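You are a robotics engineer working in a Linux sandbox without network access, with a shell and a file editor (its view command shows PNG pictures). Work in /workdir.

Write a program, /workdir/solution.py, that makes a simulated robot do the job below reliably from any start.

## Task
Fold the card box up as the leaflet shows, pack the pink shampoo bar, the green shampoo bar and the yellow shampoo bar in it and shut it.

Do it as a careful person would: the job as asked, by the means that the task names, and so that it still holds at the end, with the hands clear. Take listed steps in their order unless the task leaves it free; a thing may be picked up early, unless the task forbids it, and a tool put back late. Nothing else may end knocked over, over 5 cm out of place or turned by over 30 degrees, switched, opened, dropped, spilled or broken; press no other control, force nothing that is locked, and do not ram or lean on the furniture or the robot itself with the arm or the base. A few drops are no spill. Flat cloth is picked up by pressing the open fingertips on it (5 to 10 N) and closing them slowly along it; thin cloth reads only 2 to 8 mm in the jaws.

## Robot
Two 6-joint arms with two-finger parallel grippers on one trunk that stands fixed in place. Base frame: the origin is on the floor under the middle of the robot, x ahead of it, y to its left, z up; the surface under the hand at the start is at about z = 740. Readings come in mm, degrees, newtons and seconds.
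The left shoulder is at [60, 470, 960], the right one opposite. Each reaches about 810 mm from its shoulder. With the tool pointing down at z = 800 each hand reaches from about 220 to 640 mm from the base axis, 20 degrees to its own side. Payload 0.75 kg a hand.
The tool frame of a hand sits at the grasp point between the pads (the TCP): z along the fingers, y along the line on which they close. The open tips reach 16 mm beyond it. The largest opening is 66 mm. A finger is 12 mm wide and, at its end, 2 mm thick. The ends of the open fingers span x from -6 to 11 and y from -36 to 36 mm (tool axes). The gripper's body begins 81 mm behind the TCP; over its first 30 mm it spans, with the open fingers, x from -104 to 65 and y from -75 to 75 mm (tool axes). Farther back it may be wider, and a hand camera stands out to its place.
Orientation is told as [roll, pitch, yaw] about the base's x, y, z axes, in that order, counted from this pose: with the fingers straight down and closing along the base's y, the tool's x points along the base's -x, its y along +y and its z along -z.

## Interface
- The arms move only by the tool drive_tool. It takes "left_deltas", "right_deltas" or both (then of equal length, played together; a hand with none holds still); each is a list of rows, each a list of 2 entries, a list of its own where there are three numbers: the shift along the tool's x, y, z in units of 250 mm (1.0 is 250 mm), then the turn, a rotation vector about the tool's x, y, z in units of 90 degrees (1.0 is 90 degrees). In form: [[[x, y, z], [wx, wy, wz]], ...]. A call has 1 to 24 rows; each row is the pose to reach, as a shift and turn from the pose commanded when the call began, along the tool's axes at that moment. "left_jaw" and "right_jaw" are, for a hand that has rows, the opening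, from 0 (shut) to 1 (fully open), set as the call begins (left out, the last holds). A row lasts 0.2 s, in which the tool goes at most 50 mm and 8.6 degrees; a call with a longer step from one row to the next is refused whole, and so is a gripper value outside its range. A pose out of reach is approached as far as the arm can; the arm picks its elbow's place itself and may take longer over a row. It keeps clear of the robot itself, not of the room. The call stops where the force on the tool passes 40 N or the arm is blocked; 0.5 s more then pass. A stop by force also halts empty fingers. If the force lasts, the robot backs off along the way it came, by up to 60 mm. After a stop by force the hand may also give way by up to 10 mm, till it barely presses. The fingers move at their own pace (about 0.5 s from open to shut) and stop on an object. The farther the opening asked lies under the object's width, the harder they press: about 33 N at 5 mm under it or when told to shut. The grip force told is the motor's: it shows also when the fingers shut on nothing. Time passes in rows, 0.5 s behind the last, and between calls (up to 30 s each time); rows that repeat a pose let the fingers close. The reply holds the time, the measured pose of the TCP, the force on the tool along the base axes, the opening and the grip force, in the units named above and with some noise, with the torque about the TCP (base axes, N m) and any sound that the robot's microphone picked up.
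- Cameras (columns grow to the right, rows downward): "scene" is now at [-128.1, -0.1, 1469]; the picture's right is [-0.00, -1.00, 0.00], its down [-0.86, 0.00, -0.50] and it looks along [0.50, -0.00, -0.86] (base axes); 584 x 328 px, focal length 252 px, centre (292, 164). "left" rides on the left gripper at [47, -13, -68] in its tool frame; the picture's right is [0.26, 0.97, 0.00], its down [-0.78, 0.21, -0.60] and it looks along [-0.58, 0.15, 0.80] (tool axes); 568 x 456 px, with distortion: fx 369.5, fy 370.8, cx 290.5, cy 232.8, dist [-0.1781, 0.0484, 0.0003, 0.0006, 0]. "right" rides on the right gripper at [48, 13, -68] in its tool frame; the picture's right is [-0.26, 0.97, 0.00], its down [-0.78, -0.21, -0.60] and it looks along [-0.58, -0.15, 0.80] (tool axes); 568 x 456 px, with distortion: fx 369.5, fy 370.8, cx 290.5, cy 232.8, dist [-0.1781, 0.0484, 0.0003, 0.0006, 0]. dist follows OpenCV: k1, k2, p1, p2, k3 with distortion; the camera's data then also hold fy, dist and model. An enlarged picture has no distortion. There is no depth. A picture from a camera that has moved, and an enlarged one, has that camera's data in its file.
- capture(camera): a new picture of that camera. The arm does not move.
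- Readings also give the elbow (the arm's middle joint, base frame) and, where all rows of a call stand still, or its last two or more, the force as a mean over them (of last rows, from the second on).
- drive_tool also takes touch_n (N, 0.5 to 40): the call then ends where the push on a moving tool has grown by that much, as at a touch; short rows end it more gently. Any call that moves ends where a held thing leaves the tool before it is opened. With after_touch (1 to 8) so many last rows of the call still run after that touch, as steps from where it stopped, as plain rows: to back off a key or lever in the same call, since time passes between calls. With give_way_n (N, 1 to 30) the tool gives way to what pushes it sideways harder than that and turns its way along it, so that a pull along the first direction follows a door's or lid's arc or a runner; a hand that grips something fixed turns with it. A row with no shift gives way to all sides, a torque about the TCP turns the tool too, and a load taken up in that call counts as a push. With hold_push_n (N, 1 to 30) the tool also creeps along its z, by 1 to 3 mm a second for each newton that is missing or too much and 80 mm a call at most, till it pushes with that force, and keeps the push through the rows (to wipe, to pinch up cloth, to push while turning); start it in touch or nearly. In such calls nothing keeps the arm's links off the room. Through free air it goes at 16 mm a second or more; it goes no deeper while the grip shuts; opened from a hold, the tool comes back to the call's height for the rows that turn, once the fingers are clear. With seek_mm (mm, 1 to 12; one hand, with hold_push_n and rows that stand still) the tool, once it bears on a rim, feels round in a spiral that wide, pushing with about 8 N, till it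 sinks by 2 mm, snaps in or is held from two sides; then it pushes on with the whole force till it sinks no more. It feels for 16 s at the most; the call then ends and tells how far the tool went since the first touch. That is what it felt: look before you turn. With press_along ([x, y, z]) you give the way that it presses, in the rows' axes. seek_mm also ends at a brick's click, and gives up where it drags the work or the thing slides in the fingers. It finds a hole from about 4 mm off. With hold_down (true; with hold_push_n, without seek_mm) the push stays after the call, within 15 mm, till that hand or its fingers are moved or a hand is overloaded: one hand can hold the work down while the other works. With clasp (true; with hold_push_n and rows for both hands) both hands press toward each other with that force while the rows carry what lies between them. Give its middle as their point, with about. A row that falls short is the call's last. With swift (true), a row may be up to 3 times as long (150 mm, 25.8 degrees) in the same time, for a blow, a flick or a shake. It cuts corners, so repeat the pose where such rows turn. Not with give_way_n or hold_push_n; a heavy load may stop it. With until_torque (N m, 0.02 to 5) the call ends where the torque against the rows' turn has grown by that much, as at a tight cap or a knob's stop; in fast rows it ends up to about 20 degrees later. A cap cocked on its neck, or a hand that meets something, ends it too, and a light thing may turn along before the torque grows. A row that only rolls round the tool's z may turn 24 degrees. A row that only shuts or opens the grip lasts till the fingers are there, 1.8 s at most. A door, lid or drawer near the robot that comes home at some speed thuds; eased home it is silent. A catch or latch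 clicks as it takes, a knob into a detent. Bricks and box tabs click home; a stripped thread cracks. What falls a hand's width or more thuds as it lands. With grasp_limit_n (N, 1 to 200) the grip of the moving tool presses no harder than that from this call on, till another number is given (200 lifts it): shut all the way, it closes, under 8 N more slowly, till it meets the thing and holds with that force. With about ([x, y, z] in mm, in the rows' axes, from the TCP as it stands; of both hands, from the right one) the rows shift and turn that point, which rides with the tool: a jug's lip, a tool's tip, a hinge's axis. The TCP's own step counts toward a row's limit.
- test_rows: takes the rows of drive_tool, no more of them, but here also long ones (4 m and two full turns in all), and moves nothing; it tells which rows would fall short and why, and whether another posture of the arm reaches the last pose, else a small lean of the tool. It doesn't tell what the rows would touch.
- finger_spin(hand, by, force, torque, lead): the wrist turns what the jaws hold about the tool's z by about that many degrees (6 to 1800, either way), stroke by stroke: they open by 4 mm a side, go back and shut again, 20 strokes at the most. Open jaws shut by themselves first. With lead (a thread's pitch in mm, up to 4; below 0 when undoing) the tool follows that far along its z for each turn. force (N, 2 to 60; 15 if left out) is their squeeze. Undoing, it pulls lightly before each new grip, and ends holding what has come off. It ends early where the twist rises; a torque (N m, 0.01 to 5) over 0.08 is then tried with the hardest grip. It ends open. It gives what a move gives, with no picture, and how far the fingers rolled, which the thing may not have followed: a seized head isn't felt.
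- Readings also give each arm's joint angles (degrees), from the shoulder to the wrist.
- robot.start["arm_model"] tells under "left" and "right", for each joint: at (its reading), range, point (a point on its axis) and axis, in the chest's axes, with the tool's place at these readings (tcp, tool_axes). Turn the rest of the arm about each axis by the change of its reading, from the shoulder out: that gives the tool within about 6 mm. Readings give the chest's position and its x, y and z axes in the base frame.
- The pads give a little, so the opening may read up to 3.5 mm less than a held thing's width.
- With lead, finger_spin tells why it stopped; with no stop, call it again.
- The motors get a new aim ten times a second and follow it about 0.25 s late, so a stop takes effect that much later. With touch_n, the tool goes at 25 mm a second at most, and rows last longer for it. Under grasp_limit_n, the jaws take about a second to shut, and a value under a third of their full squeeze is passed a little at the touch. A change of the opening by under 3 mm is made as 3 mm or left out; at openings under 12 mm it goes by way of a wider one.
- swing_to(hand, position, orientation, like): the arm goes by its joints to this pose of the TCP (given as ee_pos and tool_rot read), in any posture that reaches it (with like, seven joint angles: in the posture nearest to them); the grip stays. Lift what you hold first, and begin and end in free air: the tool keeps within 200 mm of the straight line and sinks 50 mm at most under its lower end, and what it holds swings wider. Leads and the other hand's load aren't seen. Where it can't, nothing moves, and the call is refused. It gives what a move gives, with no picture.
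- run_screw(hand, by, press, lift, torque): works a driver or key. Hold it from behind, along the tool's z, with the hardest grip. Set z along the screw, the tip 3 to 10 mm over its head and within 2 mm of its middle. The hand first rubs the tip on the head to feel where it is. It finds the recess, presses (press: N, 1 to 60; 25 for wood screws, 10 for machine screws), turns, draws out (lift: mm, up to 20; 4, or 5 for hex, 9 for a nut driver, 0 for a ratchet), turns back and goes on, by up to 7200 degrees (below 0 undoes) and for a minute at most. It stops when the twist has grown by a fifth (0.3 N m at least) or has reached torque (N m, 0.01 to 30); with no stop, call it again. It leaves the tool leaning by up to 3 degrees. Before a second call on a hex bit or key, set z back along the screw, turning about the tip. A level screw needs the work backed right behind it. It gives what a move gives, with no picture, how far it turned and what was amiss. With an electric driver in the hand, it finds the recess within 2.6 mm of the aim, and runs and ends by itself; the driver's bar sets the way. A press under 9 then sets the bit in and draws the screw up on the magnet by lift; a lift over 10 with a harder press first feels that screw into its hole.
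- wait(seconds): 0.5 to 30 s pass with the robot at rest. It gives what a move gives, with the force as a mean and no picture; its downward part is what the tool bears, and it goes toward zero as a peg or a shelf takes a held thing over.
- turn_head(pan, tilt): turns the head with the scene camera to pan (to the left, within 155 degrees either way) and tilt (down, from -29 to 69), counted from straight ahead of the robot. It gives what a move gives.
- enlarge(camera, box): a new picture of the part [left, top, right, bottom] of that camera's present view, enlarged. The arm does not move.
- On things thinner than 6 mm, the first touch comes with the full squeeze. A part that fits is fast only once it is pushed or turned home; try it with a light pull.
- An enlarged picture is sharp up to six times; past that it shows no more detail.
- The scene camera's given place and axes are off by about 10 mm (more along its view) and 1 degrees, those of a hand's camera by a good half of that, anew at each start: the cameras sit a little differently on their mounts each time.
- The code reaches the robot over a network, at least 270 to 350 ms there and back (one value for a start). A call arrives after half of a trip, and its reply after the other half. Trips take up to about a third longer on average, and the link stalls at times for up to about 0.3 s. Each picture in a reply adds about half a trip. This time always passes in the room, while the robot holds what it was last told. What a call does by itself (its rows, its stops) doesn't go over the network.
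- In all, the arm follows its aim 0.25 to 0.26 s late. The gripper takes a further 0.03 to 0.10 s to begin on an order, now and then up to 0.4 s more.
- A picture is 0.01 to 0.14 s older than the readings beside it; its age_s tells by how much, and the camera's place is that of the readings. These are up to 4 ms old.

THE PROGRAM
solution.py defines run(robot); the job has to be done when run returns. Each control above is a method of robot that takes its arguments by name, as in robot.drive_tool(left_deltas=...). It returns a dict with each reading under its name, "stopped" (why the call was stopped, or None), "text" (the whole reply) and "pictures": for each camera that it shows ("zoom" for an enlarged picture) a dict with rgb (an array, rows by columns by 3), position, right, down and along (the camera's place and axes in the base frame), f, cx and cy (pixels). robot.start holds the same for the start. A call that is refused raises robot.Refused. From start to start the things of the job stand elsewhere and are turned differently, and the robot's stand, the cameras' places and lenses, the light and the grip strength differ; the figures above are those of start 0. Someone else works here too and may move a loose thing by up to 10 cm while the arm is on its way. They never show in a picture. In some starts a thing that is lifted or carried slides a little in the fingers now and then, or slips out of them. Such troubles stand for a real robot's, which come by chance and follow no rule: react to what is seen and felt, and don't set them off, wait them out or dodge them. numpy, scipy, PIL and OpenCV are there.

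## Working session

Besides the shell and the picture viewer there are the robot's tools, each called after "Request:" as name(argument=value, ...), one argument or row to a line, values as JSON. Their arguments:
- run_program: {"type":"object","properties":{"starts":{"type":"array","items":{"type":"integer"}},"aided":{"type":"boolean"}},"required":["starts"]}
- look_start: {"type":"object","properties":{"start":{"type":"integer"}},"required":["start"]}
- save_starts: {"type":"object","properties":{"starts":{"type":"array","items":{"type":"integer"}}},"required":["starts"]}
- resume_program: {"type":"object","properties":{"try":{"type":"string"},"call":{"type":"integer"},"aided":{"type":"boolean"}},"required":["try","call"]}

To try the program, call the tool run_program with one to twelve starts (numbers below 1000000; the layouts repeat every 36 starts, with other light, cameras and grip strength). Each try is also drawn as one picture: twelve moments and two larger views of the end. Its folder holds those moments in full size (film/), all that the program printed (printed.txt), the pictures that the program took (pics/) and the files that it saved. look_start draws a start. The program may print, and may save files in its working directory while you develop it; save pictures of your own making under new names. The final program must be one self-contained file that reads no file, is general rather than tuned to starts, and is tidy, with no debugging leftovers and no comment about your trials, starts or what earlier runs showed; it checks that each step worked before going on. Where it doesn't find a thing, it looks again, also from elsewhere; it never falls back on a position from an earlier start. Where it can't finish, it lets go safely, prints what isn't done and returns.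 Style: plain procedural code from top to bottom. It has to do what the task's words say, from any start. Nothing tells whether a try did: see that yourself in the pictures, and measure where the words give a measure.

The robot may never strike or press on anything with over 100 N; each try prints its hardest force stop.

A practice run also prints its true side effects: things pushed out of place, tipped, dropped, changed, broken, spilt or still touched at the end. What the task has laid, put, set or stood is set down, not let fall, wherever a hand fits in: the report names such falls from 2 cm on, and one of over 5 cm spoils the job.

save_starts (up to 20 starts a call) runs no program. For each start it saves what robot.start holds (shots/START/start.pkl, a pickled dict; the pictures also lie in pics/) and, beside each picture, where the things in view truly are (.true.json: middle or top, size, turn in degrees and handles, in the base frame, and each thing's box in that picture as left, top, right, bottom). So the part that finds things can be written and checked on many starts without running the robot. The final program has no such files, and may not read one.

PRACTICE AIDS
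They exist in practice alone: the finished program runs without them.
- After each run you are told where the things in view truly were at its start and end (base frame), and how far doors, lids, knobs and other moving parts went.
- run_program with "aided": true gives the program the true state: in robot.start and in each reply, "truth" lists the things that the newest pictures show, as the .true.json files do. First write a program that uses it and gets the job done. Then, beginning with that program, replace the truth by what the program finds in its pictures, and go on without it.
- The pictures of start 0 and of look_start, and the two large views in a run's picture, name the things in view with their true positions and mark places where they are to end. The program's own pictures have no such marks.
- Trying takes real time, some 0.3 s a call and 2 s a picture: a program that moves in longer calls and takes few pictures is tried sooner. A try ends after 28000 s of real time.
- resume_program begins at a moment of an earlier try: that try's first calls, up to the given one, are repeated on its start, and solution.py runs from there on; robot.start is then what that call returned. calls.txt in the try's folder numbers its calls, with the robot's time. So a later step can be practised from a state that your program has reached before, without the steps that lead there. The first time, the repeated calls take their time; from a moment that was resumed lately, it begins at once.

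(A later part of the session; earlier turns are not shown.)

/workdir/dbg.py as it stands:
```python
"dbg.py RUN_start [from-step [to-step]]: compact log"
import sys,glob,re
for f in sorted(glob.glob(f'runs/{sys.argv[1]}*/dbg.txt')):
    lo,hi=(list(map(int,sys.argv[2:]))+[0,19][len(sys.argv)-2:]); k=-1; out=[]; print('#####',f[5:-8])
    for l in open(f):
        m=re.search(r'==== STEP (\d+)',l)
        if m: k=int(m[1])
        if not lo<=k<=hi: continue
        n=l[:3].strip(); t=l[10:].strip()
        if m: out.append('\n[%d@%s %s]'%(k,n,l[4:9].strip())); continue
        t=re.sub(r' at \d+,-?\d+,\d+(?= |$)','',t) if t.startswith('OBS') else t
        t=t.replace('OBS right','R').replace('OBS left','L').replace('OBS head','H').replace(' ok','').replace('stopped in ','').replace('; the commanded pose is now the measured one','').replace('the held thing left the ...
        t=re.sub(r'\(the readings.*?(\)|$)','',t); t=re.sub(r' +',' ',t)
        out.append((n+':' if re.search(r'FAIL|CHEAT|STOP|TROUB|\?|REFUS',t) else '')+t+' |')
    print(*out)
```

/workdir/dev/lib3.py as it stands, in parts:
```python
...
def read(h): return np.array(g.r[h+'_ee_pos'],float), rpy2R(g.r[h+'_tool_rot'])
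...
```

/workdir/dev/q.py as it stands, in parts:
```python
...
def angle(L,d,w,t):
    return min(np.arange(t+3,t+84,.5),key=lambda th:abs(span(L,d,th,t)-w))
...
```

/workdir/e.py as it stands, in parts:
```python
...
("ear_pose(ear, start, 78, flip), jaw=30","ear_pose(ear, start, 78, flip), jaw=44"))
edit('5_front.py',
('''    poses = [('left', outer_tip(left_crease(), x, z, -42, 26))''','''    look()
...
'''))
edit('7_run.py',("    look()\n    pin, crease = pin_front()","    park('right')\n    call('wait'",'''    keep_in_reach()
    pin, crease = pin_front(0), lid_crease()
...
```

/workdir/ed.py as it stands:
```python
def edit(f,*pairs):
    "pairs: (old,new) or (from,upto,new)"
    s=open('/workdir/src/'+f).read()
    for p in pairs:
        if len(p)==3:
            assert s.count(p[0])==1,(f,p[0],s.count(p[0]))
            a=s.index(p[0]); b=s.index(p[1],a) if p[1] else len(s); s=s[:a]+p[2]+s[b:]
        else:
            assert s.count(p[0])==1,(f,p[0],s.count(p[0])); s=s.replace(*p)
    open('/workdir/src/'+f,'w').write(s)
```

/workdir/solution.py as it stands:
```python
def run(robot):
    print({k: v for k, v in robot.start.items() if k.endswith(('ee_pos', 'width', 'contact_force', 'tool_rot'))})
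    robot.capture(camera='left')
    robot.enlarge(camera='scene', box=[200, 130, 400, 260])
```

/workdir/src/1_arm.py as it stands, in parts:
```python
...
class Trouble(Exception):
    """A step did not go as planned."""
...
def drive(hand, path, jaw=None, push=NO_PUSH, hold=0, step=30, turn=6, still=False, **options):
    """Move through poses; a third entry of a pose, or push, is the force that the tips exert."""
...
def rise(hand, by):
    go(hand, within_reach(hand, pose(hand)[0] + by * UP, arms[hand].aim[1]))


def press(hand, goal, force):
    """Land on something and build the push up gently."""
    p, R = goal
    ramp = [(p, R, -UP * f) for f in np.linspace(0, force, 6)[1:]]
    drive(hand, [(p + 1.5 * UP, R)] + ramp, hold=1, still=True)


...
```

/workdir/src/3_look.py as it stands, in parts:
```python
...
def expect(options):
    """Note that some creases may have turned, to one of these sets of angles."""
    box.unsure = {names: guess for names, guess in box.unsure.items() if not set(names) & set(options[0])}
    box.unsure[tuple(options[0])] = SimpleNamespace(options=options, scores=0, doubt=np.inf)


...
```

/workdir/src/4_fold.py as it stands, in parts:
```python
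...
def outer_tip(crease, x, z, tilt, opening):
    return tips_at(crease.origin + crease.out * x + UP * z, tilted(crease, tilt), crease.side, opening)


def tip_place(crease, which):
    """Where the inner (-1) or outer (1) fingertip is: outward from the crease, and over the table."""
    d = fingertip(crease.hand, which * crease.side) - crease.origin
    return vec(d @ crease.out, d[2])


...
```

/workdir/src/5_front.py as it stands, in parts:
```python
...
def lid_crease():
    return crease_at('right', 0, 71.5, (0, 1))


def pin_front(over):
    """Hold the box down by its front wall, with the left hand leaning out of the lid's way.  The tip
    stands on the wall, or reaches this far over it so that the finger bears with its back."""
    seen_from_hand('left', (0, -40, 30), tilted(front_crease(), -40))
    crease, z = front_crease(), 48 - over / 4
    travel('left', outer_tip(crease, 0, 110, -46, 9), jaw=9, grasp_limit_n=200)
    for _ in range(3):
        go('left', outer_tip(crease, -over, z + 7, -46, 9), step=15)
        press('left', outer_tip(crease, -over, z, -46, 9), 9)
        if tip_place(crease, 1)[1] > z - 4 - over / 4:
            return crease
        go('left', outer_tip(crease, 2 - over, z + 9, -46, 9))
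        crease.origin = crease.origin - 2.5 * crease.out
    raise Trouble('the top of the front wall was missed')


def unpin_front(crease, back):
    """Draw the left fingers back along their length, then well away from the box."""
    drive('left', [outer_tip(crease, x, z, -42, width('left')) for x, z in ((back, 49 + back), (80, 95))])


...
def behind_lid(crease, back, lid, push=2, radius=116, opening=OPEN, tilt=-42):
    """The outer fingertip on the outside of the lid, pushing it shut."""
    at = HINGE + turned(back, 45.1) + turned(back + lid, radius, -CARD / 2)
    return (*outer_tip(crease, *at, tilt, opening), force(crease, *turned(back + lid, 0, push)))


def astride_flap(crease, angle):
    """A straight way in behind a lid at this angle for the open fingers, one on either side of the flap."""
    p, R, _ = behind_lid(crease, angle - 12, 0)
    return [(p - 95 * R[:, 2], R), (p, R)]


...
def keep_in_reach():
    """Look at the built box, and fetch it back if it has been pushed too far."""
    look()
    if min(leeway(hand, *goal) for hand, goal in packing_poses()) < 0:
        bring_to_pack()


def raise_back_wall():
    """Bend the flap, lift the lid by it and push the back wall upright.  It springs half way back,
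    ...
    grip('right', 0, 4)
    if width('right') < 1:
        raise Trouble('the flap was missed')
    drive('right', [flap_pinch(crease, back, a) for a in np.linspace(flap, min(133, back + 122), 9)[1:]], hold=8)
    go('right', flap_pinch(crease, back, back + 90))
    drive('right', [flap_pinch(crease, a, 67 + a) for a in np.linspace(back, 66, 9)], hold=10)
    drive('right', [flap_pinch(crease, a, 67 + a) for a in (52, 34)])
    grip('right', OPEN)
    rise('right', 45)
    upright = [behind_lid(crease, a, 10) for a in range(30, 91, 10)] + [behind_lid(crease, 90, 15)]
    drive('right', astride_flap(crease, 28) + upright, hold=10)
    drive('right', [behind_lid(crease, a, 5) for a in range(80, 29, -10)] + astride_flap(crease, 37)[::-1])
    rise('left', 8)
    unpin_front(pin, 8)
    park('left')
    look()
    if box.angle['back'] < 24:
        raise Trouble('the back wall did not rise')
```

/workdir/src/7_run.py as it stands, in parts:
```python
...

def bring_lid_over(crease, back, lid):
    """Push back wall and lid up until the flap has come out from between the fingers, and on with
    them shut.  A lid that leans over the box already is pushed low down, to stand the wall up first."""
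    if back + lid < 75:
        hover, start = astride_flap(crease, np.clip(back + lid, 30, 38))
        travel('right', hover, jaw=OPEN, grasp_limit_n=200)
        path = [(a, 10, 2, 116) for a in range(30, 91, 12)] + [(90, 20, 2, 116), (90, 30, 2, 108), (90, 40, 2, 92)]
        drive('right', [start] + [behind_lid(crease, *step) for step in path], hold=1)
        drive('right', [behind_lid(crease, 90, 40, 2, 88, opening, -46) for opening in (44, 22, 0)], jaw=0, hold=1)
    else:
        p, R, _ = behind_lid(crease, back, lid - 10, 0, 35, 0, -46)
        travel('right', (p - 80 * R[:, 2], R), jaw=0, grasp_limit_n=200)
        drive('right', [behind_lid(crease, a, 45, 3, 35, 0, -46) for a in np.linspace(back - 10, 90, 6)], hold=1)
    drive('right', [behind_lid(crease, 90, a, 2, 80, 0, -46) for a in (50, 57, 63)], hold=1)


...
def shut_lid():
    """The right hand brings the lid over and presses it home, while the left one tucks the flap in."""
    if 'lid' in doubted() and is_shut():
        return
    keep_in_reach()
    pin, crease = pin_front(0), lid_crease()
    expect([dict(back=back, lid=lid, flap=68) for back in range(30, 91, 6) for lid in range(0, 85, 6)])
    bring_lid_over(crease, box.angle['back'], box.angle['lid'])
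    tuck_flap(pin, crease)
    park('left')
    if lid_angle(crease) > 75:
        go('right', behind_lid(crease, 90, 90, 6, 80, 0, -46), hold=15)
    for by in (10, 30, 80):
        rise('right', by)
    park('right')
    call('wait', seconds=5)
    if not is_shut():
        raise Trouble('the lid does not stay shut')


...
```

View /workdir/m.png

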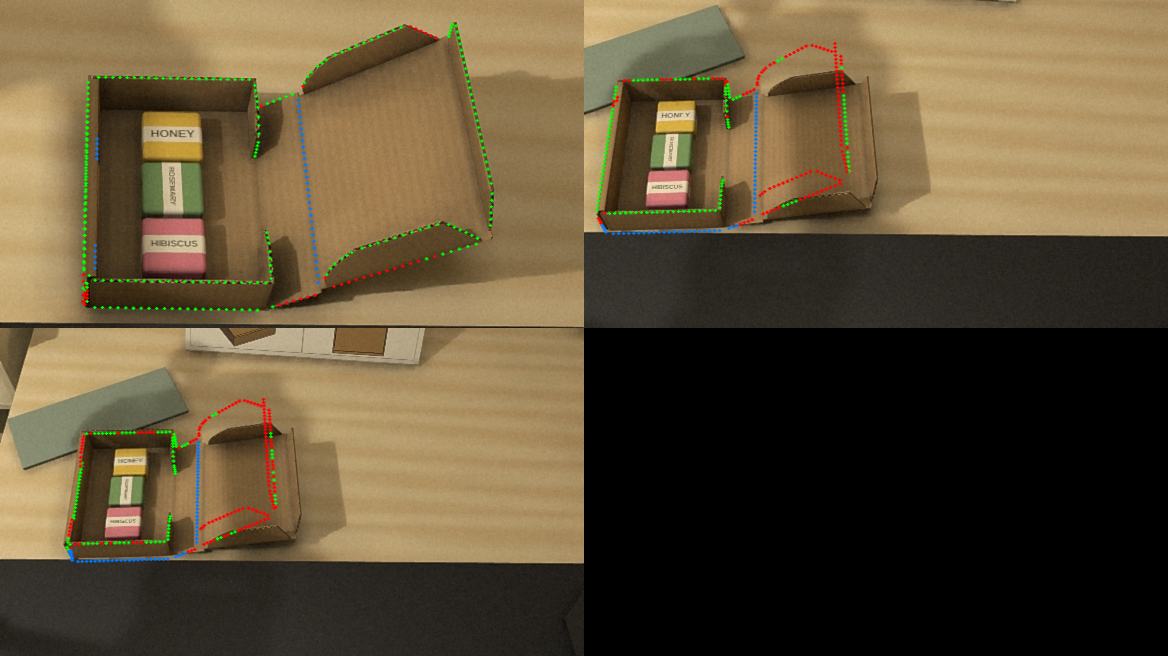

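```bash
cd /workdir; export OMP_NUM_THREADS=1 OPENBLAS_NUM_THREADS=1; python3 - <<'E'
from ed import edit
edit('5_front.py',('''        if tip_place(crease, 1)[1] > z - 4 - over / 4:
            return crease
''','''        crease.height = tip_place(crease, 1)[1]
        if crease.height > z - 4 - over / 4:
            return crease
'''),('''def unpin_front(crease, back):''','''def check_pin(crease):
    """The pressing fingertip sinks when the wall has gone from under it."""
    if tip_place(crease, 1)[1] < crease.height - 3:
        raise Trouble('the box has slid from under the left hand')


def unpin_front(crease, back):'''),
('''    rise('right', 45)
    upright = [behind_lid(crease, a, 10) for a in range(30, 91, 10)] + [behind_lid(crease, 90, 15)]
    drive('right', astride_flap(crease, 28) + upright, hold=10)
''','''    rise('right', 45)
    upright = [behind_lid(crease, a, 10) for a in range(30, 91, 10)] + [behind_lid(crease, 90, 15)]
    drive('right', astride_flap(crease, 28) + upright[:3])
    check_pin(pin)
    drive('right', upright[3:], hold=10)
'''))
edit('7_run.py',('def bring_lid_over(crease, back, lid):','def bring_lid_over(pin, crease, back, lid):'),
('''        path = [(a, 10, 2, 116) for a in range(30, 91, 12)] + [(90, 20, 2, 116), (90, 30, 2, 108), (90, 40, 2, 92)]
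        drive('right', [start] + [behind_lid(crease, *step) for step in path], hold=1)
''','''        steps = [(a, 10, 2, 116) for a in range(30, 91, 12)] + [(90, 20, 2, 116), (90, 30, 2, 108), (90, 40, 2, 92)]
        path = [start] + [behind_lid(crease, *step) for step in steps]
        for part in (path[:4], path[4:7], path[7:]):
            check_pin(pin)
            drive('right', part, hold=1)
'''),
('''    drive('right', [behind_lid(crease, 90, a, 2, 80, 0, -46) for a in (50, 57, 63)], hold=1)
''','''    check_pin(pin)
    drive('right', [behind_lid(crease, 90, a, 2, 80, 0, -46) for a in (50, 57, 63)], hold=1)
'''),
('''    keep_in_reach()
    pin, crease = pin_front(0), lid_crease()
    expect([dict(back=back, lid=lid, flap=68) for back in range(30, 91, 6) for lid in range(0, 85, 6)])
    bring_lid_over(crease, box.angle['back'], box.angle['lid'])
''','''    keep_in_reach()
    if box.angle['back'] + box.angle['lid'] < 26:
        raise_back_wall()
    pin, crease = pin_front(0), lid_crease()
    expect([dict(back=back, lid=lid, flap=68) for back in range(6, 91, 6) for lid in range(0, 85, 6)
            if back >= 30 or lid == 0])
    bring_lid_over(pin, crease, box.angle['back'], box.angle['lid'])
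'''))
E
cat > src/x3.py <<'E'
_pf=pin_front; _cp=check_pin; D.faults=[14]
def pin_front(over):
    c=_pf(over)
    if over==0 and D.faults:
        d=D.faults.pop(0); dp('FAULT',d)
        go('left',outer_tip(c,-d,48,-46,9),push=-9*UP,hold=1); c.height=max(c.height-2.5,tip_place(c,1)[1]) if D.faults==[0] else c.height
    return c
def check_pin(c):
    dp('PIN %.1f'%(tip_place(c,1)[1]-c.height)); _cp(c)
E
python3 - <<'E'
s=open('/workdir/src/x3.py').read()
s='''_pf=pin_front; _cp=check_pin; D.faults=[1]
def pin_front(over):
    c=_pf(over)
    if over==0 and D.faults:
        D.faults.pop(0); dp('FAULT')
        go('left',outer_tip(c,0,56,-46,9),hold=1); go('left',outer_tip(c,-7,48,-46,9),hold=1); press('left',outer_tip(c,-7,48,-46,9),5); c.height=tip_place(c,1)[1]; dp('height',c.height)
    return c
def check_pin(c):
    dp('PIN %.1f'%(tip_place(c,1)[1]-c.height)); _cp(c)
'''
open('/workdir/src/x3.py','w').write(s)
E
python3 build.py dev x3 from=110_start226:11
```

```text
resume 110_start226 call 736
2160 lines
```

Request:
resume_program(
  try="110_start226",
  call=736,
  aided=true,
)

```text
start 226: the program ran to its end; ended at 1749 s after 67 calls; force stops 0; side effects: none; picture: runs/120_start226/film.png
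truly, at the start (base frame, mm): card box middle [337.0, -142.0, 741.0], turned -168.0 degrees; shampoo bar middle [442.0, 337.0, 759.0], turned -148.0 degrees; card box inside top [337.0, -143.0, 743.0], turned -168.0 degrees; shampoo bar middle [482.0, 256.0, 759.0], turned -162.0 degrees; shampoo bar middle [522.0, 175.0, 759.0], turned -151.0 degrees; drying board middle [482.0, 256.0, 744.0], turned -154.0 degrees; card box front wall middle [318.0, -49.0, 741.0], turned to -0.0 degrees (shut 90.0, open 0.0); card box wall top middle [313.0, -24.0, 741.0], turned to -0.0 degrees (shut 90.0, open 0.0); card box inner wall middle [308.0, 1.0, 741.0], turned to 0.0 degrees (shut 90.0, open 0.0); card box right front ear middle [201.0, -71.0, 741.0], turned to -0.0 degrees (shut 90.0, open 0.0); card box right side middle [220.0, -166.0, 741.0], turned to 0.0 degrees (shut 90.0, open 0.0); card box left front ear middle [434.0, -23.0, 741.0], turned to -0.0 degrees (shut 90.0, open 0.0); card box left side middle [454.0, -118.0, 741.0], turned to 0.0 degrees (shut 90.0, open 0.0); card box back wall middle [356.0, -234.0, 741.0], turned to -0.0 degrees (shut 90.0, open 0.0); card box right back ear middle [239.0, -258.0, 741.0], turned to 0.0 degrees (shut 90.0, open 0.0); card box left back ear middle [472.0, -209.0, 741.0], turned to 0.0 degrees (shut 90.0, open 0.0)
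truly, at the end (base frame, mm): card box middle [335.0, -32.0, 741.0], turned -179.0 degrees; shampoo bar middle [284.0, -31.0, 754.0], turned -89.0 degrees; card box inside top [336.0, -34.0, 743.0], turned -179.0 degrees; shampoo bar middle [337.0, -30.0, 754.0], turned -179.0 degrees; shampoo bar middle [391.0, -28.0, 754.0], turned -89.0 degrees; drying board middle [482.0, 256.0, 744.0], turned -154.0 degrees
truly, parts that move: card box front wall turns from 90 (shut) to 0 (open) degrees: -0 at the start, -0.5 to 90.8 on the way, 89.4 at the end; card box wall top turns from 90 (shut) to 0 (open) degrees: -0 at the start, -0.2 to 117.9 on the way, 94.3 at the end; card box inner wall turns from 90 (shut) to 0 (open) degrees: 0 at the start, -1.4 to 108.5 on the way, 84.8 at the end; card box right front ear turns from 90 (shut) to 0 (open) degrees: -0 at the start, -34.3 to 155.7 on the way, 89.6 at the end; card box right side turns from 90 (shut) to 0 (open) degrees: 0 at the start, 0 to 149.7 on the way, 89.8 at the end; card box left front ear turns from 90 (shut) to 0 (open) degrees: -0 at the start, -19.7 to 156.2 on the way, 89.6 at the end; card box left side turns from 90 (shut) to 0 (open) degrees: 0 at the start, 0 to 144.8 on the way, 89.8 at the end; card box back wall turns from 90 (shut) to 0 (open) degrees: -0 at the start, -0.6 to 90.8 on the way, 87.3 at the end
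Trying to shut the lid: the flap does not go in.
The box is folded, packed and shut.
```

```bash
cd /workdir; export OMP_NUM_THREADS=1 OPENBLAS_NUM_THREADS=1; python3 dbg.py 120_ 11 12; python3 mv.py 120_ 736 760 B L P box | cut -c1-130
```

```text
##### 120_start226

[11@736 1620s] H -2 -1 0.3 | > pin_front 0 | L -1 1 0.4 T 82/90 I 97/90 | FAULT | height 46.3 | PIN -0.1 | PIN -0.1 | PIN -0.1 | PIN -0.1 | 760:TROUBLE the flap does not go in ['shut_lid:1980', 'tuck_flap:1962'] | > let_go | 
[11@771 1684s] BAR head pink at 282,-35,743 e0.1 off [0. 1. 0.] -1 tilt 0 | BAR head green at 335,-35,743 e0.1 off [0. 1. 0.] 0 tilt 0 | BAR head yellow at 388,-34,743 e0.3 off [0. 0. 0.] 2 tilt 0 | H -2 -0 0.3 B 43/47 L 34/29 P 67/63 | > pin_front 0 | L -2 2 0.4 T 82/95 I 97/84 B 43/47 L 34/29 | PIN -0.1 | BAR head pink | BAR head green | BAR head yellow | 
[12@803 1748s] END F 89 T 94 I 85 B 87 L 93 P 86 s+ 90 w+ 92 f+ 90 b+ 90 s- 90 w- 94 f- 90 b- 90 |
738 l look_from:904    tip  110 -104 145.8 err   0   0 -3.1 w 65.9 f  0 B 38 L nan P 61 box 2 1 -0 t0
740 l pin_front:1496   tip   -2  -65 112.3 err  -2   0 -0.9 w  9.9 f  0 B 38 L -1 P nan box 1 -1 -0 t0
741 l pin_front:1498   tip    0  -66  55.2 err   0  -1 -3.1 w  9.9 f  0 B 38 L -1 P nan box 1 -1 -0 t0
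742 l pin_front:1499   tip   -2  -65  52.2 err  -2  -0  1.0 w  8.6 f  0 B 38 L -1 P nan box 0 -1 -0 t0
743 l pin_front:2156   tip   -2  -66  58.8 err  -2  -1 -0.4 w  9.9 f  0 B 38 L -1 P nan box 1 -1 1 t0
744 l pin_front:2156   tip   -2  -56  50.9 err  -2   2 -0.4 w  9.9 f  0 B 38 L -1 P nan box 1 -1 1 t0
745 l pin_front:2156   tip   -2  -57  49.8 err  -2   1 -1.5 w  9.6 f  0 B 38 L -1 P nan box 1 -1 1 t0
746 r bring_lid_o:1920 tip   -1  257 160.4 err  -1   0 -1.8 w 65.6 f  0 B nan L -1 P 61 box 1 -1 1 t0
747 r bring_lid_o:1925 tip   -0  124 166.8 err  -0  -2  3.1 w 65.6 f  0 B nan L 2 P 61 box 1 -1 1 t0
748 r bring_lid_o:1925 tip    0   27 182.2 err   0  -1 -1.0 w 65.6 f  0 B nan L 9 P 61 box 1 -1 1 t0
749 r bring_lid_o:1925 tip    1  -11 138.9 err   1  -0 -1.2 w 65.3 f  0 B nan L 39 P 61 box 1 -2 1 t0
750 r bring_lid_o:1926 tip    3   14 113.5 err   3  -2 -1.5 w  0.0 f 24 B 90 L 41 P 62 box 1 -2 1 t0
751 r bring_lid_o:1932 tip   -3    2  90.9 err  -3   1  6.6 w  0.0 f 24 B 91 L 56 P 59 box -3 -5 1 t0
752 l tuck_flap:1957   tip   -9  -71  45.3 err  -9  -7 -4.9 w  4.5 f  0 B 91 L 50 P 84 box -6 -12 1 t0
753 l tuck_flap:1959   tip  -10  -70  46.6 err  -9  -8 -5.2 w 10.2 f  0 B 91 L 49 P 88 box -7 -14 2 t0
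754 r push_lid:1937    tip   -7   -0  98.8 err  -7  -1 13.2 w  0.0 f 25 B 91 L 48 P 89 box -7 -14 2 t0
755 l tuck_flap:1959   tip   -9  -69  47.5 err  -9  -8 -4.5 w 11.5 f  0 B 91 L 49 P 86 box -8 -14 2 t0
756 r push_lid:1937    tip   -7   -1  98.8 err  -7  -2 13.1 w  0.0 f 24 B 91 L 49 P 86 box -8 -14 2 t0
757 l tuck_flap:1959   tip  -10  -69  48.9 err  -9  -7 -3.7 w 13.1 f  0 B 91 L 50 P 79 box -8 -14 2 t0
758 r push_lid:1937    tip   -7   -2  97.4 err  -7  -3 12.7 w  0.0 f 24 B 91 L 50 P 78 box -8 -14 2 t0
759 l tuck_flap:1959   tip   -9  -70  49.6 err  -9  -7 -3.3 w 12.5 f  0 B 88 L 55 P 66 box -8 -14 2 t0
760 r push_lid:1937    tip   -7   -2  94.3 err  -6  -2 11.9 w  0.0 f 24 B 88 L 56 P 65 box -8 -14 2 t0
```

```bash
cd /workdir; cat > src/x3.py <<'E'
_pf=pin_front; _cp=check_pin; D.faults=[1]; D.k=0
def pin_front(over):
    c=_pf(over)
    if over==0 and D.faults:
        D.faults.pop(0); dp('FAULT')
        go('left',outer_tip(c,0,58,-46,9),hold=1); go('left',outer_tip(c,-22,54,-46,9),hold=1);go('left',outer_tip(c,-22,42,-46,9),hold=1); c.height=tip_place(c,1)[1]; dp('height',c.height)
    return c
def check_pin(c):
    D.k+=1
    if D.k==2: c.height+=5
    dp('PIN %.1f'%(tip_place(c,1)[1]-c.height)); _cp(c)
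E
python3 build.py dev x3 from=110_start226:11
```

```text
resume 110_start226 call 736
2162 lines
```

Request:
resume_program(
  try="110_start226",
  call=736,
  aided=true,
)

```text
start 226: the program ran to its end; ended at 1733 s after 57 calls; force stops 0; side effects: none; picture: runs/121_start226/film.png
truly, at the start (base frame, mm): card box middle [337.0, -142.0, 741.0], turned -168.0 degrees; shampoo bar middle [442.0, 337.0, 759.0], turned -148.0 degrees; card box inside top [337.0, -143.0, 743.0], turned -168.0 degrees; shampoo bar middle [482.0, 256.0, 759.0], turned -162.0 degrees; shampoo bar middle [522.0, 175.0, 759.0], turned -151.0 degrees; drying board middle [482.0, 256.0, 744.0], turned -154.0 degrees; card box front wall middle [318.0, -49.0, 741.0], turned to -0.0 degrees (shut 90.0, open 0.0); card box wall top middle [313.0, -24.0, 741.0], turned to -0.0 degrees (shut 90.0, open 0.0); card box inner wall middle [308.0, 1.0, 741.0], turned to 0.0 degrees (shut 90.0, open 0.0); card box right front ear middle [201.0, -71.0, 741.0], turned to -0.0 degrees (shut 90.0, open 0.0); card box right side middle [220.0, -166.0, 741.0], turned to 0.0 degrees (shut 90.0, open 0.0); card box left front ear middle [434.0, -23.0, 741.0], turned to -0.0 degrees (shut 90.0, open 0.0); card box left side middle [454.0, -118.0, 741.0], turned to 0.0 degrees (shut 90.0, open 0.0); card box back wall middle [356.0, -234.0, 741.0], turned to -0.0 degrees (shut 90.0, open 0.0); card box right back ear middle [239.0, -258.0, 741.0], turned to 0.0 degrees (shut 90.0, open 0.0); card box left back ear middle [472.0, -209.0, 741.0], turned to 0.0 degrees (shut 90.0, open 0.0)
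truly, at the end (base frame, mm): card box middle [329.0, -51.0, 741.0], turned -180.0 degrees; shampoo bar middle [278.0, -49.0, 754.0], turned -90.0 degrees; card box inside top [329.0, -53.0, 743.0], turned -180.0 degrees; shampoo bar middle [331.0, -49.0, 754.0], turned -180.0 degrees; shampoo bar middle [384.0, -48.0, 754.0], turned -89.0 degrees; drying board middle [482.0, 256.0, 744.0], turned -154.0 degrees; card box back wall middle [330.0, -124.0, 764.0], turned to 87.2 degrees (shut 90.0, open 0.0); card box right back ear middle [258.0, -120.0, 764.0], turned to 89.4 degrees (shut 90.0, open 0.0)
truly, parts that move: card box front wall turns from 90 (shut) to 0 (open) degrees: -0 at the start, -0 to 90.6 on the way, 89.4 at the end; card box wall top turns from 90 (shut) to 0 (open) degrees: -0 at the start, -0 to 94.4 on the way, 94.3 at the end; card box inner wall turns from 90 (shut) to 0 (open) degrees: 0 at the start, 0 to 89.6 on the way, 84.7 at the end; card box right front ear turns from 90 (shut) to 0 (open) degrees: -0 at the start, -0 to 90.9 on the way, 89.6 at the end; card box right side turns from 90 (shut) to 0 (open) degrees: 0 at the start, 0 to 89.8 on the way, 89.8 at the end; card box left front ear turns from 90 (shut) to 0 (open) degrees: -0 at the start, -0 to -0 on the way, -0 at the end; card box left side turns from 90 (shut) to 0 (open) degrees: 0 at the start, 0 to 89.8 on the way, 89.8 at the end; card box back wall turns from 90 (shut) to 0 (open) degrees: -0 at the start, -0 to 91.1 on the way, 87.2 at the end
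Trying to shut the lid: the box has slid from under the left hand.
The box is folded, packed and shut.
```

```bash
cd /workdir; export OMP_NUM_THREADS=1 OPENBLAS_NUM_THREADS=1; python3 dbg.py 121_ 11 12; python3 mv.py 121_ 744 762 B L P box | cut -c1-130
```

```text
##### 121_start226

[11@736 1620s] H -3 -1 0.3 | > pin_front 0 | L -1 1 0.4 T 82/90 I 97/90 | FAULT | height 41.2 | PIN 0.1 | PIN -4.6 | 747:TROUBLE the box has slid from under the left hand ['shut_lid:1979', 'bring_lid_over:1924', 'check_pin:2161', 'check_pin:1511'] | > let_go | 
[11@758 1662s] BAR head pink at 276,-51,743 e0.1 off [1. 0. 0.] -1 tilt 0 | BAR head green at 328,-52,743 e0.1 off [1. 1. 0.] -1 tilt 0 | BAR head yellow at 381,-52,743 e0.2 off [-0. -0. 0.] -2 tilt 0 | H -2 -1 -0.4 B 37/41 L 4/-0 P 68/61 | > pin_front 0 | L -0 2 -0.4 T 82/90 I 97/89 B 37/41 P 68/61 | PIN -0.1 | PIN -0.2 | PIN -0.2 | PIN -0.2 | BAR head pink | BAR head green | BAR head yellow | 
[12@793 1732s] END F 89 T 94 I 85 B 87 L 93 P 87 s+ 90 w+ 92 f+ 90 b+ 89 s- 90 w- 94 f- 90 b- 89 |
744 l pin_front:2156   tip   -1  -41  56.4 err  -0   2 -0.9 w  9.9 f  0 B 38 L -1 P nan box 0 -1 -0 t0
745 l pin_front:2156   tip   -1  -41  44.8 err  -1   2 -0.5 w  9.9 f  0 B 38 L -1 P nan box 0 -1 -0 t0
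746 r bring_lid_o:1920 tip    0  257 160.4 err   0   0 -1.8 w 65.6 f  0 B 38 L -1 P 61 box 0 -1 -0 t0
747 r bring_lid_o:1925 tip   -0  124 166.8 err   0  -2  3.1 w 65.6 f  1 B 60 L 2 P 61 box 0 -1 -0 t0
748 r let_go:2010      tip   -1  123 168.0 err  -1  -0  1.1 w 65.6 f  0 B 61 L 2 P 61 box 0 -1 -0 t0
749 r let_go:2011      tip    0  147 194.6 err   0  -1  1.9 w 65.6 f  0 B 50 L 1 P 61 box 1 -1 -0 t0
750 r let_go:2012      tip    1  148 244.6 err   1   1  2.0 w 65.6 f  0 B 42 L 0 P 61 box 1 -1 -0 t0
752 r let_go:2014      tip   16  409 276.0 err   1  -1  2.0 w 65.6 f  0 B 42 L 0 P nan box 1 -1 -0 t0
753 l let_go:2010      tip   -2  -35  48.9 err  -0   4  3.8 w 23.7 f  0 B 41 L -0 P nan box 1 -1 -0 t0
754 l let_go:2011      tip   -1  -65  68.8 err   1   0 -0.4 w 24.0 f  0 B 41 L -0 P nan box 2 -6 1 t0
755 l let_go:2012      tip   -2  -64 121.8 err  -1   1  2.5 w 65.9 f  0 B 41 L -0 P nan box 2 -6 1 t0
757 l let_go:2014      tip   -4  -61 248.4 err   0   1  1.4 w 65.9 f  0 B 41 L nan P 61 box 2 -6 1 t0
758 l let_go:2014      tip   26 -530 275.3 err   1  -0  1.3 w 65.9 f  0 B 41 L -0 P 61 box 2 -6 1 t0
761 l look_from:904    tip  111 -105 145.0 err   1  -1 -3.8 w 65.9 f  0 B 41 L nan P 61 box 2 1 0 t0
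```

```bash
cd /workdir && cp -r src bak/src_121 && ls src bak runs | tail -60 && wc -l src/*.py && cat src/5_front.py
```

```text
101_start177
102_start184
102_start186
102_start188
102_start189
102_start190
102_start194
102_start196
102_start198
102_start200
102_start201
102_start203
102_start204
103_start196
104_start196
105_start196
106_start196
107_start196
108_start174
109_start220
109_start221
109_start222
109_start223
109_start224
109_start225
109_start226
109_start227
109_start228
109_start229
109_start230
109_start231
110_start223
110_start226
110_start227
110_start228
111_start226
112_start226
113_start226
114_start226
115_start226
116_start226
117_start226
118_start226
119_start226
120_start226
121_start226

src:
1_arm.py
2_sight.py
3_look.py
4_fold.py
5_front.py
6_pack.py
7_run.py
dev.py
probe.py
x1.py
x2.py
x3.py
   337 src/1_arm.py
   342 src/2_sight.py
   256 src/3_look.py
   385 src/4_fold.py
   266 src/5_front.py
   303 src/6_pack.py
   161 src/7_run.py
   100 src/dev.py
     4 src/probe.py
    13 src/x1.py
     3 src/x2.py
    11 src/x3.py
  2181 total


# ---------------------------------------------------------------- the front wall and its roll-over

ROLLED = dict(front=89, top=82, inner=97)


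def hook_angle():
    return box.angle['top'] + box.angle['inner']


def scoop(crease, angle, radius, tilt, opening, push):
    """The outer fingertip under a panel at this angle, pushing it on."""
    return (*outer_tip(crease, *HINGE + turned(angle, radius, -CARD / 2), tilt, opening),
            force(crease, *turned(angle, 0, push)))


def bend_hook():
    """Bend the inner wall up against the front wall, so that it will fold inward later."""
    def left_crease():
        return crease_at('left', 25, -118, (0, -1), (1, 0))

    look()
    poses = [('left', outer_tip(left_crease(), x, z, -42, 26)) for x, z in ((60, 4), (-10, 45))]
    room = [WHOLE, (-30, 70, -190, -150, 0), (-50, 100, -240, -150, 12)]
    bring((372, -215), stroke_poses(0, -120, (0, -1), 45, 30) + poses, room)
    for _ in range(7):
        if hook_angle() > 8.5:
            break
        expect(sweep('top', -2, 50))
        stroke(crease_at('right', 0, -120, (0, -1)), 45, hook_angle(), 30, 0)
        look_at_crease(0, -120, (0, -1))
    else:
        raise Trouble('the inner wall does not lift')
    if hook_angle() < 55:
        lean_on('right', (-15, -94), (0, -1), 38, 15)
        seen_from_hand('left', (25, -120, 10), tilted(left_crease(), -42))
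        crease = left_crease()
        expect(sweep('top', 0, 96))
        travel('left', outer_tip(crease, 60, 70, -42, 26), jaw=26, grasp_limit_n=200)
        drive('left', [outer_tip(crease, x, 4, -42, 26) for x in (60, 36)])
        drive('left', [scoop(crease, angle, 36, -42, 26, 6) for angle in np.linspace(12, 128, 13)], hold=16)
        drive('left', [outer_tip(crease, x, z, -42, 26) for x, z in ((-10, 45), (20, 55), (60, 70))])
        park('left')
        rise('right', 70)
        look_at_crease(0, -120, (0, -1))
    if hook_angle() < 55:
        raise Trouble('the inner wall does not stay bent')


def hook_pinch(crease, wall, hook, radius=24):
    """The pose that pinches the bent inner wall, which points this way, with the front wall at an angle."""
    return inner_tip(crease, *HINGE + turned(wall, 45.1) + turned(hook, radius), hook - 90, 0)


def stand_front_wall(crease):
    """Get a fingertip under the front wall and push it upright.  Returns the push that this takes."""
    wall, hook = box.angle['front'], hook_angle()
    if wall < 11:
        travel('left', hook_pinch(crease, wall, wall + hook, 85), jaw=34, grasp_limit_n=200)
        go('left', hook_pinch(crease, wall, wall + hook))
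        grip('left', 0, 4)
        drive('left', [hook_pinch(crease, a, hook + 30 * a / 45) for a in np.linspace(0, 45, 8)[1:]],
              push=4 * UP, hold=15)
        go('left', hook_pinch(crease, 20, hook + 15))
        grip('left', OPEN)
        wall = 13
    else:
        travel('left', outer_tip(crease, 62, 90, -20, OPEN), jaw=OPEN, grasp_limit_n=200)
    x, z = np.maximum(HINGE + turned(wall - 12, 36), 5)
    drive('left', [outer_tip(crease, 62, z + 20, -20, OPEN), outer_tip(crease, 54, z, -38, OPEN),
                   outer_tip(crease, x, z, -38, OPEN)])
    drive('left', [scoop(crease, a, 33, -38, OPEN, 6) for a in np.linspace(wall + 5, 90, 10)], hold=1)
    push = 6
    for _ in range(3):
        short = tip_place(crease, 1)[0] - CARD / 2
        if short < 1:
            break
        push = min(14, push + max(1.5, .8 * short))
        go('left', outer_tip(crease, 1.5, 34.5, -38, OPEN), push=force(crease, -push, 0), still=True, hold=1)
    return push


def roll_over(crease, push):
    """With the outer tip against the upright wall, fold the inner wall down with the inner tip and
    squeeze the two together, rocking the hand until the tabs are in their slots."""
    go('left', outer_tip(crease, 1.5, 34, -50, OPEN), push=force(crease, -push, 0))
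    go('left', outer_tip(crease, 1.5, 34, -50, 48), push=force(crease, -push, 0), jaw=48, hold=1)
    for bend, z, inward, down in ((80, 32, .8 * push, 2), (95, 31, .6 * push, 4), (110, 29, 3, 7)):
        flat = 6.8 * (bend > 90)
        gap = vec(1.5, z) - (-flat, 46.6) - turned(90 + bend, 37 - flat, -CARD / 2)
        opening = np.hypot(*gap)
        go('left', outer_tip(crease, 1.5, z, heading(gap), opening), push=force(crease, -inward, -down),
           jaw=opening, hold=1, turn=4)
    go('left', outer_tip(crease, 1.5, 26, -2, opening), push=force(crease, -2, -12), hold=1, turn=4)
    closing = ((24, 0, 35), (21, 2, 31), (18, 3, 27), (16, 4, 23), (14, 5, 20))
    drive('left', [outer_tip(crease, 1.5, *step) for step in closing], jaw=0, grasp_limit_n=7, push=-12 * UP, hold=4)
    for _ in range(3):
        if rig.clicks >= 2:
            break
        z = tip_place(crease, 1)[1]
        go('left', outer_tip(crease, 1.5, z, 5, min(18, width('left'))), jaw=0, grasp_limit_n=200, push=-6 * UP, hold=3)
        for _ in range(4):
            opening = max(10, width('left') - 5)
            go('left', outer_tip(crease, 1.5, z, -9, opening), turn=3, hold=1)
            go('left', outer_tip(crease, 1.5, z, 6, opening), turn=3, hold=1, push=-4 * UP)
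            if width('left') < 11:
                break
        if rig.clicks < 2:
            opening = width('left') + 6
            go('left', outer_tip(crease, 3, 3, 5, opening), jaw=opening, push=-6 * UP, hold=2)
    for x, opening in ((6, 22), (15, 50)):
        go('left', outer_tip(crease, x, 18, 6 - opening / 12, opening), jaw=opening, hold=1)
    go('left', outer_tip(crease, 15, 80, -10, 50))


def front_is_rolled():
    if rig.clicks >= 2:
        expect([ROLLED])
    look()
    return rig.clicks >= 2 and box.angle['front'] > 83 and hook_angle() > 165


def roll_front():
    """The right hand holds the base while the left one stands the front wall up and rolls it over."""
    def left_crease():
        return crease_at('left', 15, -71.5, (0, -1), (1, 0))

    if front_is_rolled():
        return
    poses = [('left', outer_tip(left_crease(), *step)) for step in ((1.5, 6, 6, 22), (54, 5, -38, OPEN))]
    poses.append(('right', inner_tip(crease_at('right', -15, 40, (0, -1)), 0, CARD, 30, 0)))
    room = [(-102, 102, -128, 290, 0), (-102, 102, -140, 0, 12), (-15, 45, -138, 0, 0), (-20, 50, -182, 0, 12)]
    bring((350, -95), poses, room)
    lean_on('right', (-15, 40), (0, -1), 30, 16)
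    seen_from_hand('left', (15, -100, 20), tilted(left_crease(), -20))
    crease = left_crease()
    expect([dict(front=wall, top=top, inner=inner) for wall in range(0, 85, 4)
            for top, inner in ((65, 3), (80, 10), (85, 35), (85, 65))] + [ROLLED])
    roll_over(crease, stand_front_wall(crease))
    park('left')
    rise('right', 90)
    if not front_is_rolled():
        raise Trouble('the tabs are not in their slots')


# ---------------------------------------------------------------- wings, flap and back wall

def fold_wing(s):
    """With the lid still flat on the table, fold one of its wings square."""
    look()
    bring((390 + 20 * s, -115 + 25 * s), stroke_poses(92.3 * s, 196, (s, 0), 35.7, 36), [BUILT])
    fold_up(('wing', s), 92.3 * s, 196, (s, 0), 35.7, 87, 36, 4)


def lift_flap():
    """Lift the flap just enough to take it by its faces; it has to keep its spring."""
    look()
    bring((385, -110), stroke_poses(0, 249.6, (0, 1), 36.7, 30), [BUILT])
    fold_up('flap', 0, 249.6, (0, 1), 36.7, 37, 30, 0)


def front_crease():
    return crease_at('left', 0, -68, (0, -1), (1, 0))


def lid_crease():
    return crease_at('right', 0, 71.5, (0, 1))


def pin_front(over):
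    """Hold the box down by its front wall, with the left hand leaning out of the lid's way.  The tip
    stands on the wall, or reaches this far over it so that the finger bears with its back."""
    seen_from_hand('left', (0, -40, 30), tilted(front_crease(), -40))
    crease, z = front_crease(), 48 - over / 4
    travel('left', outer_tip(crease, 0, 110, -46, 9), jaw=9, grasp_limit_n=200)
    for _ in range(3):
        go('left', outer_tip(crease, -over, z + 7, -46, 9), step=15)
        press('left', outer_tip(crease, -over, z, -46, 9), 9)
        crease.height = tip_place(crease, 1)[1]
        if crease.height > z - 4 - over / 4:
            return crease
        go('left', outer_tip(crease, 2 - over, z + 9, -46, 9))
        crease.origin = crease.origin - 2.5 * crease.out
    raise Trouble('the top of the front wall was missed')


def check_pin(crease):
    """The pressing fingertip sinks when the wall has gone from under it."""
    if tip_place(crease, 1)[1] < crease.height - 3:
        raise Trouble('the box has slid from under the left hand')


def unpin_front(crease, back):
    """Draw the left fingers back along their length, then well away from the box."""
    drive('left', [outer_tip(crease, x, z, -42, width('left')) for x, z in ((back, 49 + back), (80, 95))])


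def flap_pinch(crease, back, flap, radius=22, lid=0):
    """The pose that pinches the flap, which points this way, with the back wall at an angle."""
    at = HINGE + turned(back, 45.1) + turned(back + lid, 133) + turned(flap, radius)
    return inner_tip(crease, *at, flap - 90, 0)


def behind_lid(crease, back, lid, push=2, radius=116, opening=OPEN, tilt=-42):
    """The outer fingertip on the outside of the lid, pushing it shut."""
    at = HINGE + turned(back, 45.1) + turned(back + lid, radius, -CARD / 2)
    return (*outer_tip(crease, *at, tilt, opening), force(crease, *turned(back + lid, 0, push)))


def astride_flap(crease, angle):
    """A straight way in behind a lid at this angle for the open fingers, one on either side of the flap."""
    p, R, _ = behind_lid(crease, angle - 12, 0)
    return [(p - 95 * R[:, 2], R), (p, R)]


def packing_poses():
    """The poses of packing and shutting that ask most of the arms."""
    poses = [('left', bar_pose(u - 8, lean, height)) for u, lean in zip(SLOTS, (12, 26, 32)) for height in (0, 60)]
    return poses + [('left', outer_tip(front_crease(), 0, 48, -29, 9)),
                    ('right', behind_lid(lid_crease(), 90, 80, 0, 80, 0, -46)[:2])]


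def bring_to_pack(*more):
    bring((max(330, job.near + 70), -60), packing_poses() + list(more), [BUILT, (-40, 40, -100, 0, 12)])


def keep_in_reach():
    """Look at the built box, and fetch it back if it has been pushed too far."""
    look()
    if min(leeway(hand, *goal) for hand, goal in packing_poses()) < 0:
        bring_to_pack()


def raise_back_wall():
    """Bend the flap, lift the lid by it and push the back wall upright.  It springs half way back,
    which leaves the box open for packing."""
    look()
    bring_to_pack(('right', flap_pinch(lid_crease(), 0, 40)), ('right', flap_pinch(lid_crease(), 66, 133)))
    back, lid = box.angle['back'], box.angle['lid']
    if back > 33:
        return
    pin, crease, flap = pin_front(15), lid_crease(), back + lid + box.angle['flap']
    expect([dict(back=a, lid=b, flap=c) for a in range(0, 60, 2) for b in (0, 28) for c in (50, 61)])
    travel('right', flap_pinch(crease, back, flap, 80, lid), jaw=34, grasp_limit_n=200)
    go('right', flap_pinch(crease, back, flap, lid=lid))
    grip('right', 0, 4)
    if width('right') < 1:
        raise Trouble('the flap was missed')
    drive('right', [flap_pinch(crease, back, a) for a in np.linspace(flap, min(133, back + 122), 9)[1:]], hold=8)
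    go('right', flap_pinch(crease, back, back + 90))
    drive('right', [flap_pinch(crease, a, 67 + a) for a in np.linspace(back, 66, 9)], hold=10)
    drive('right', [flap_pinch(crease, a, 67 + a) for a in (52, 34)])
    grip('right', OPEN)
    rise('right', 45)
    upright = [behind_lid(crease, a, 10) for a in range(30, 91, 10)] + [behind_lid(crease, 90, 15)]
    drive('right', astride_flap(crease, 28) + upright[:3])
    check_pin(pin)
    drive('right', upright[3:], hold=10)
    drive('right', [behind_lid(crease, a, 5) for a in range(80, 29, -10)] + astride_flap(crease, 37)[::-1])
    rise('left', 8)
    unpin_front(pin, 8)
    park('left')
    look()
    if box.angle['back'] < 24:
        raise Trouble('the back wall did not rise')
```

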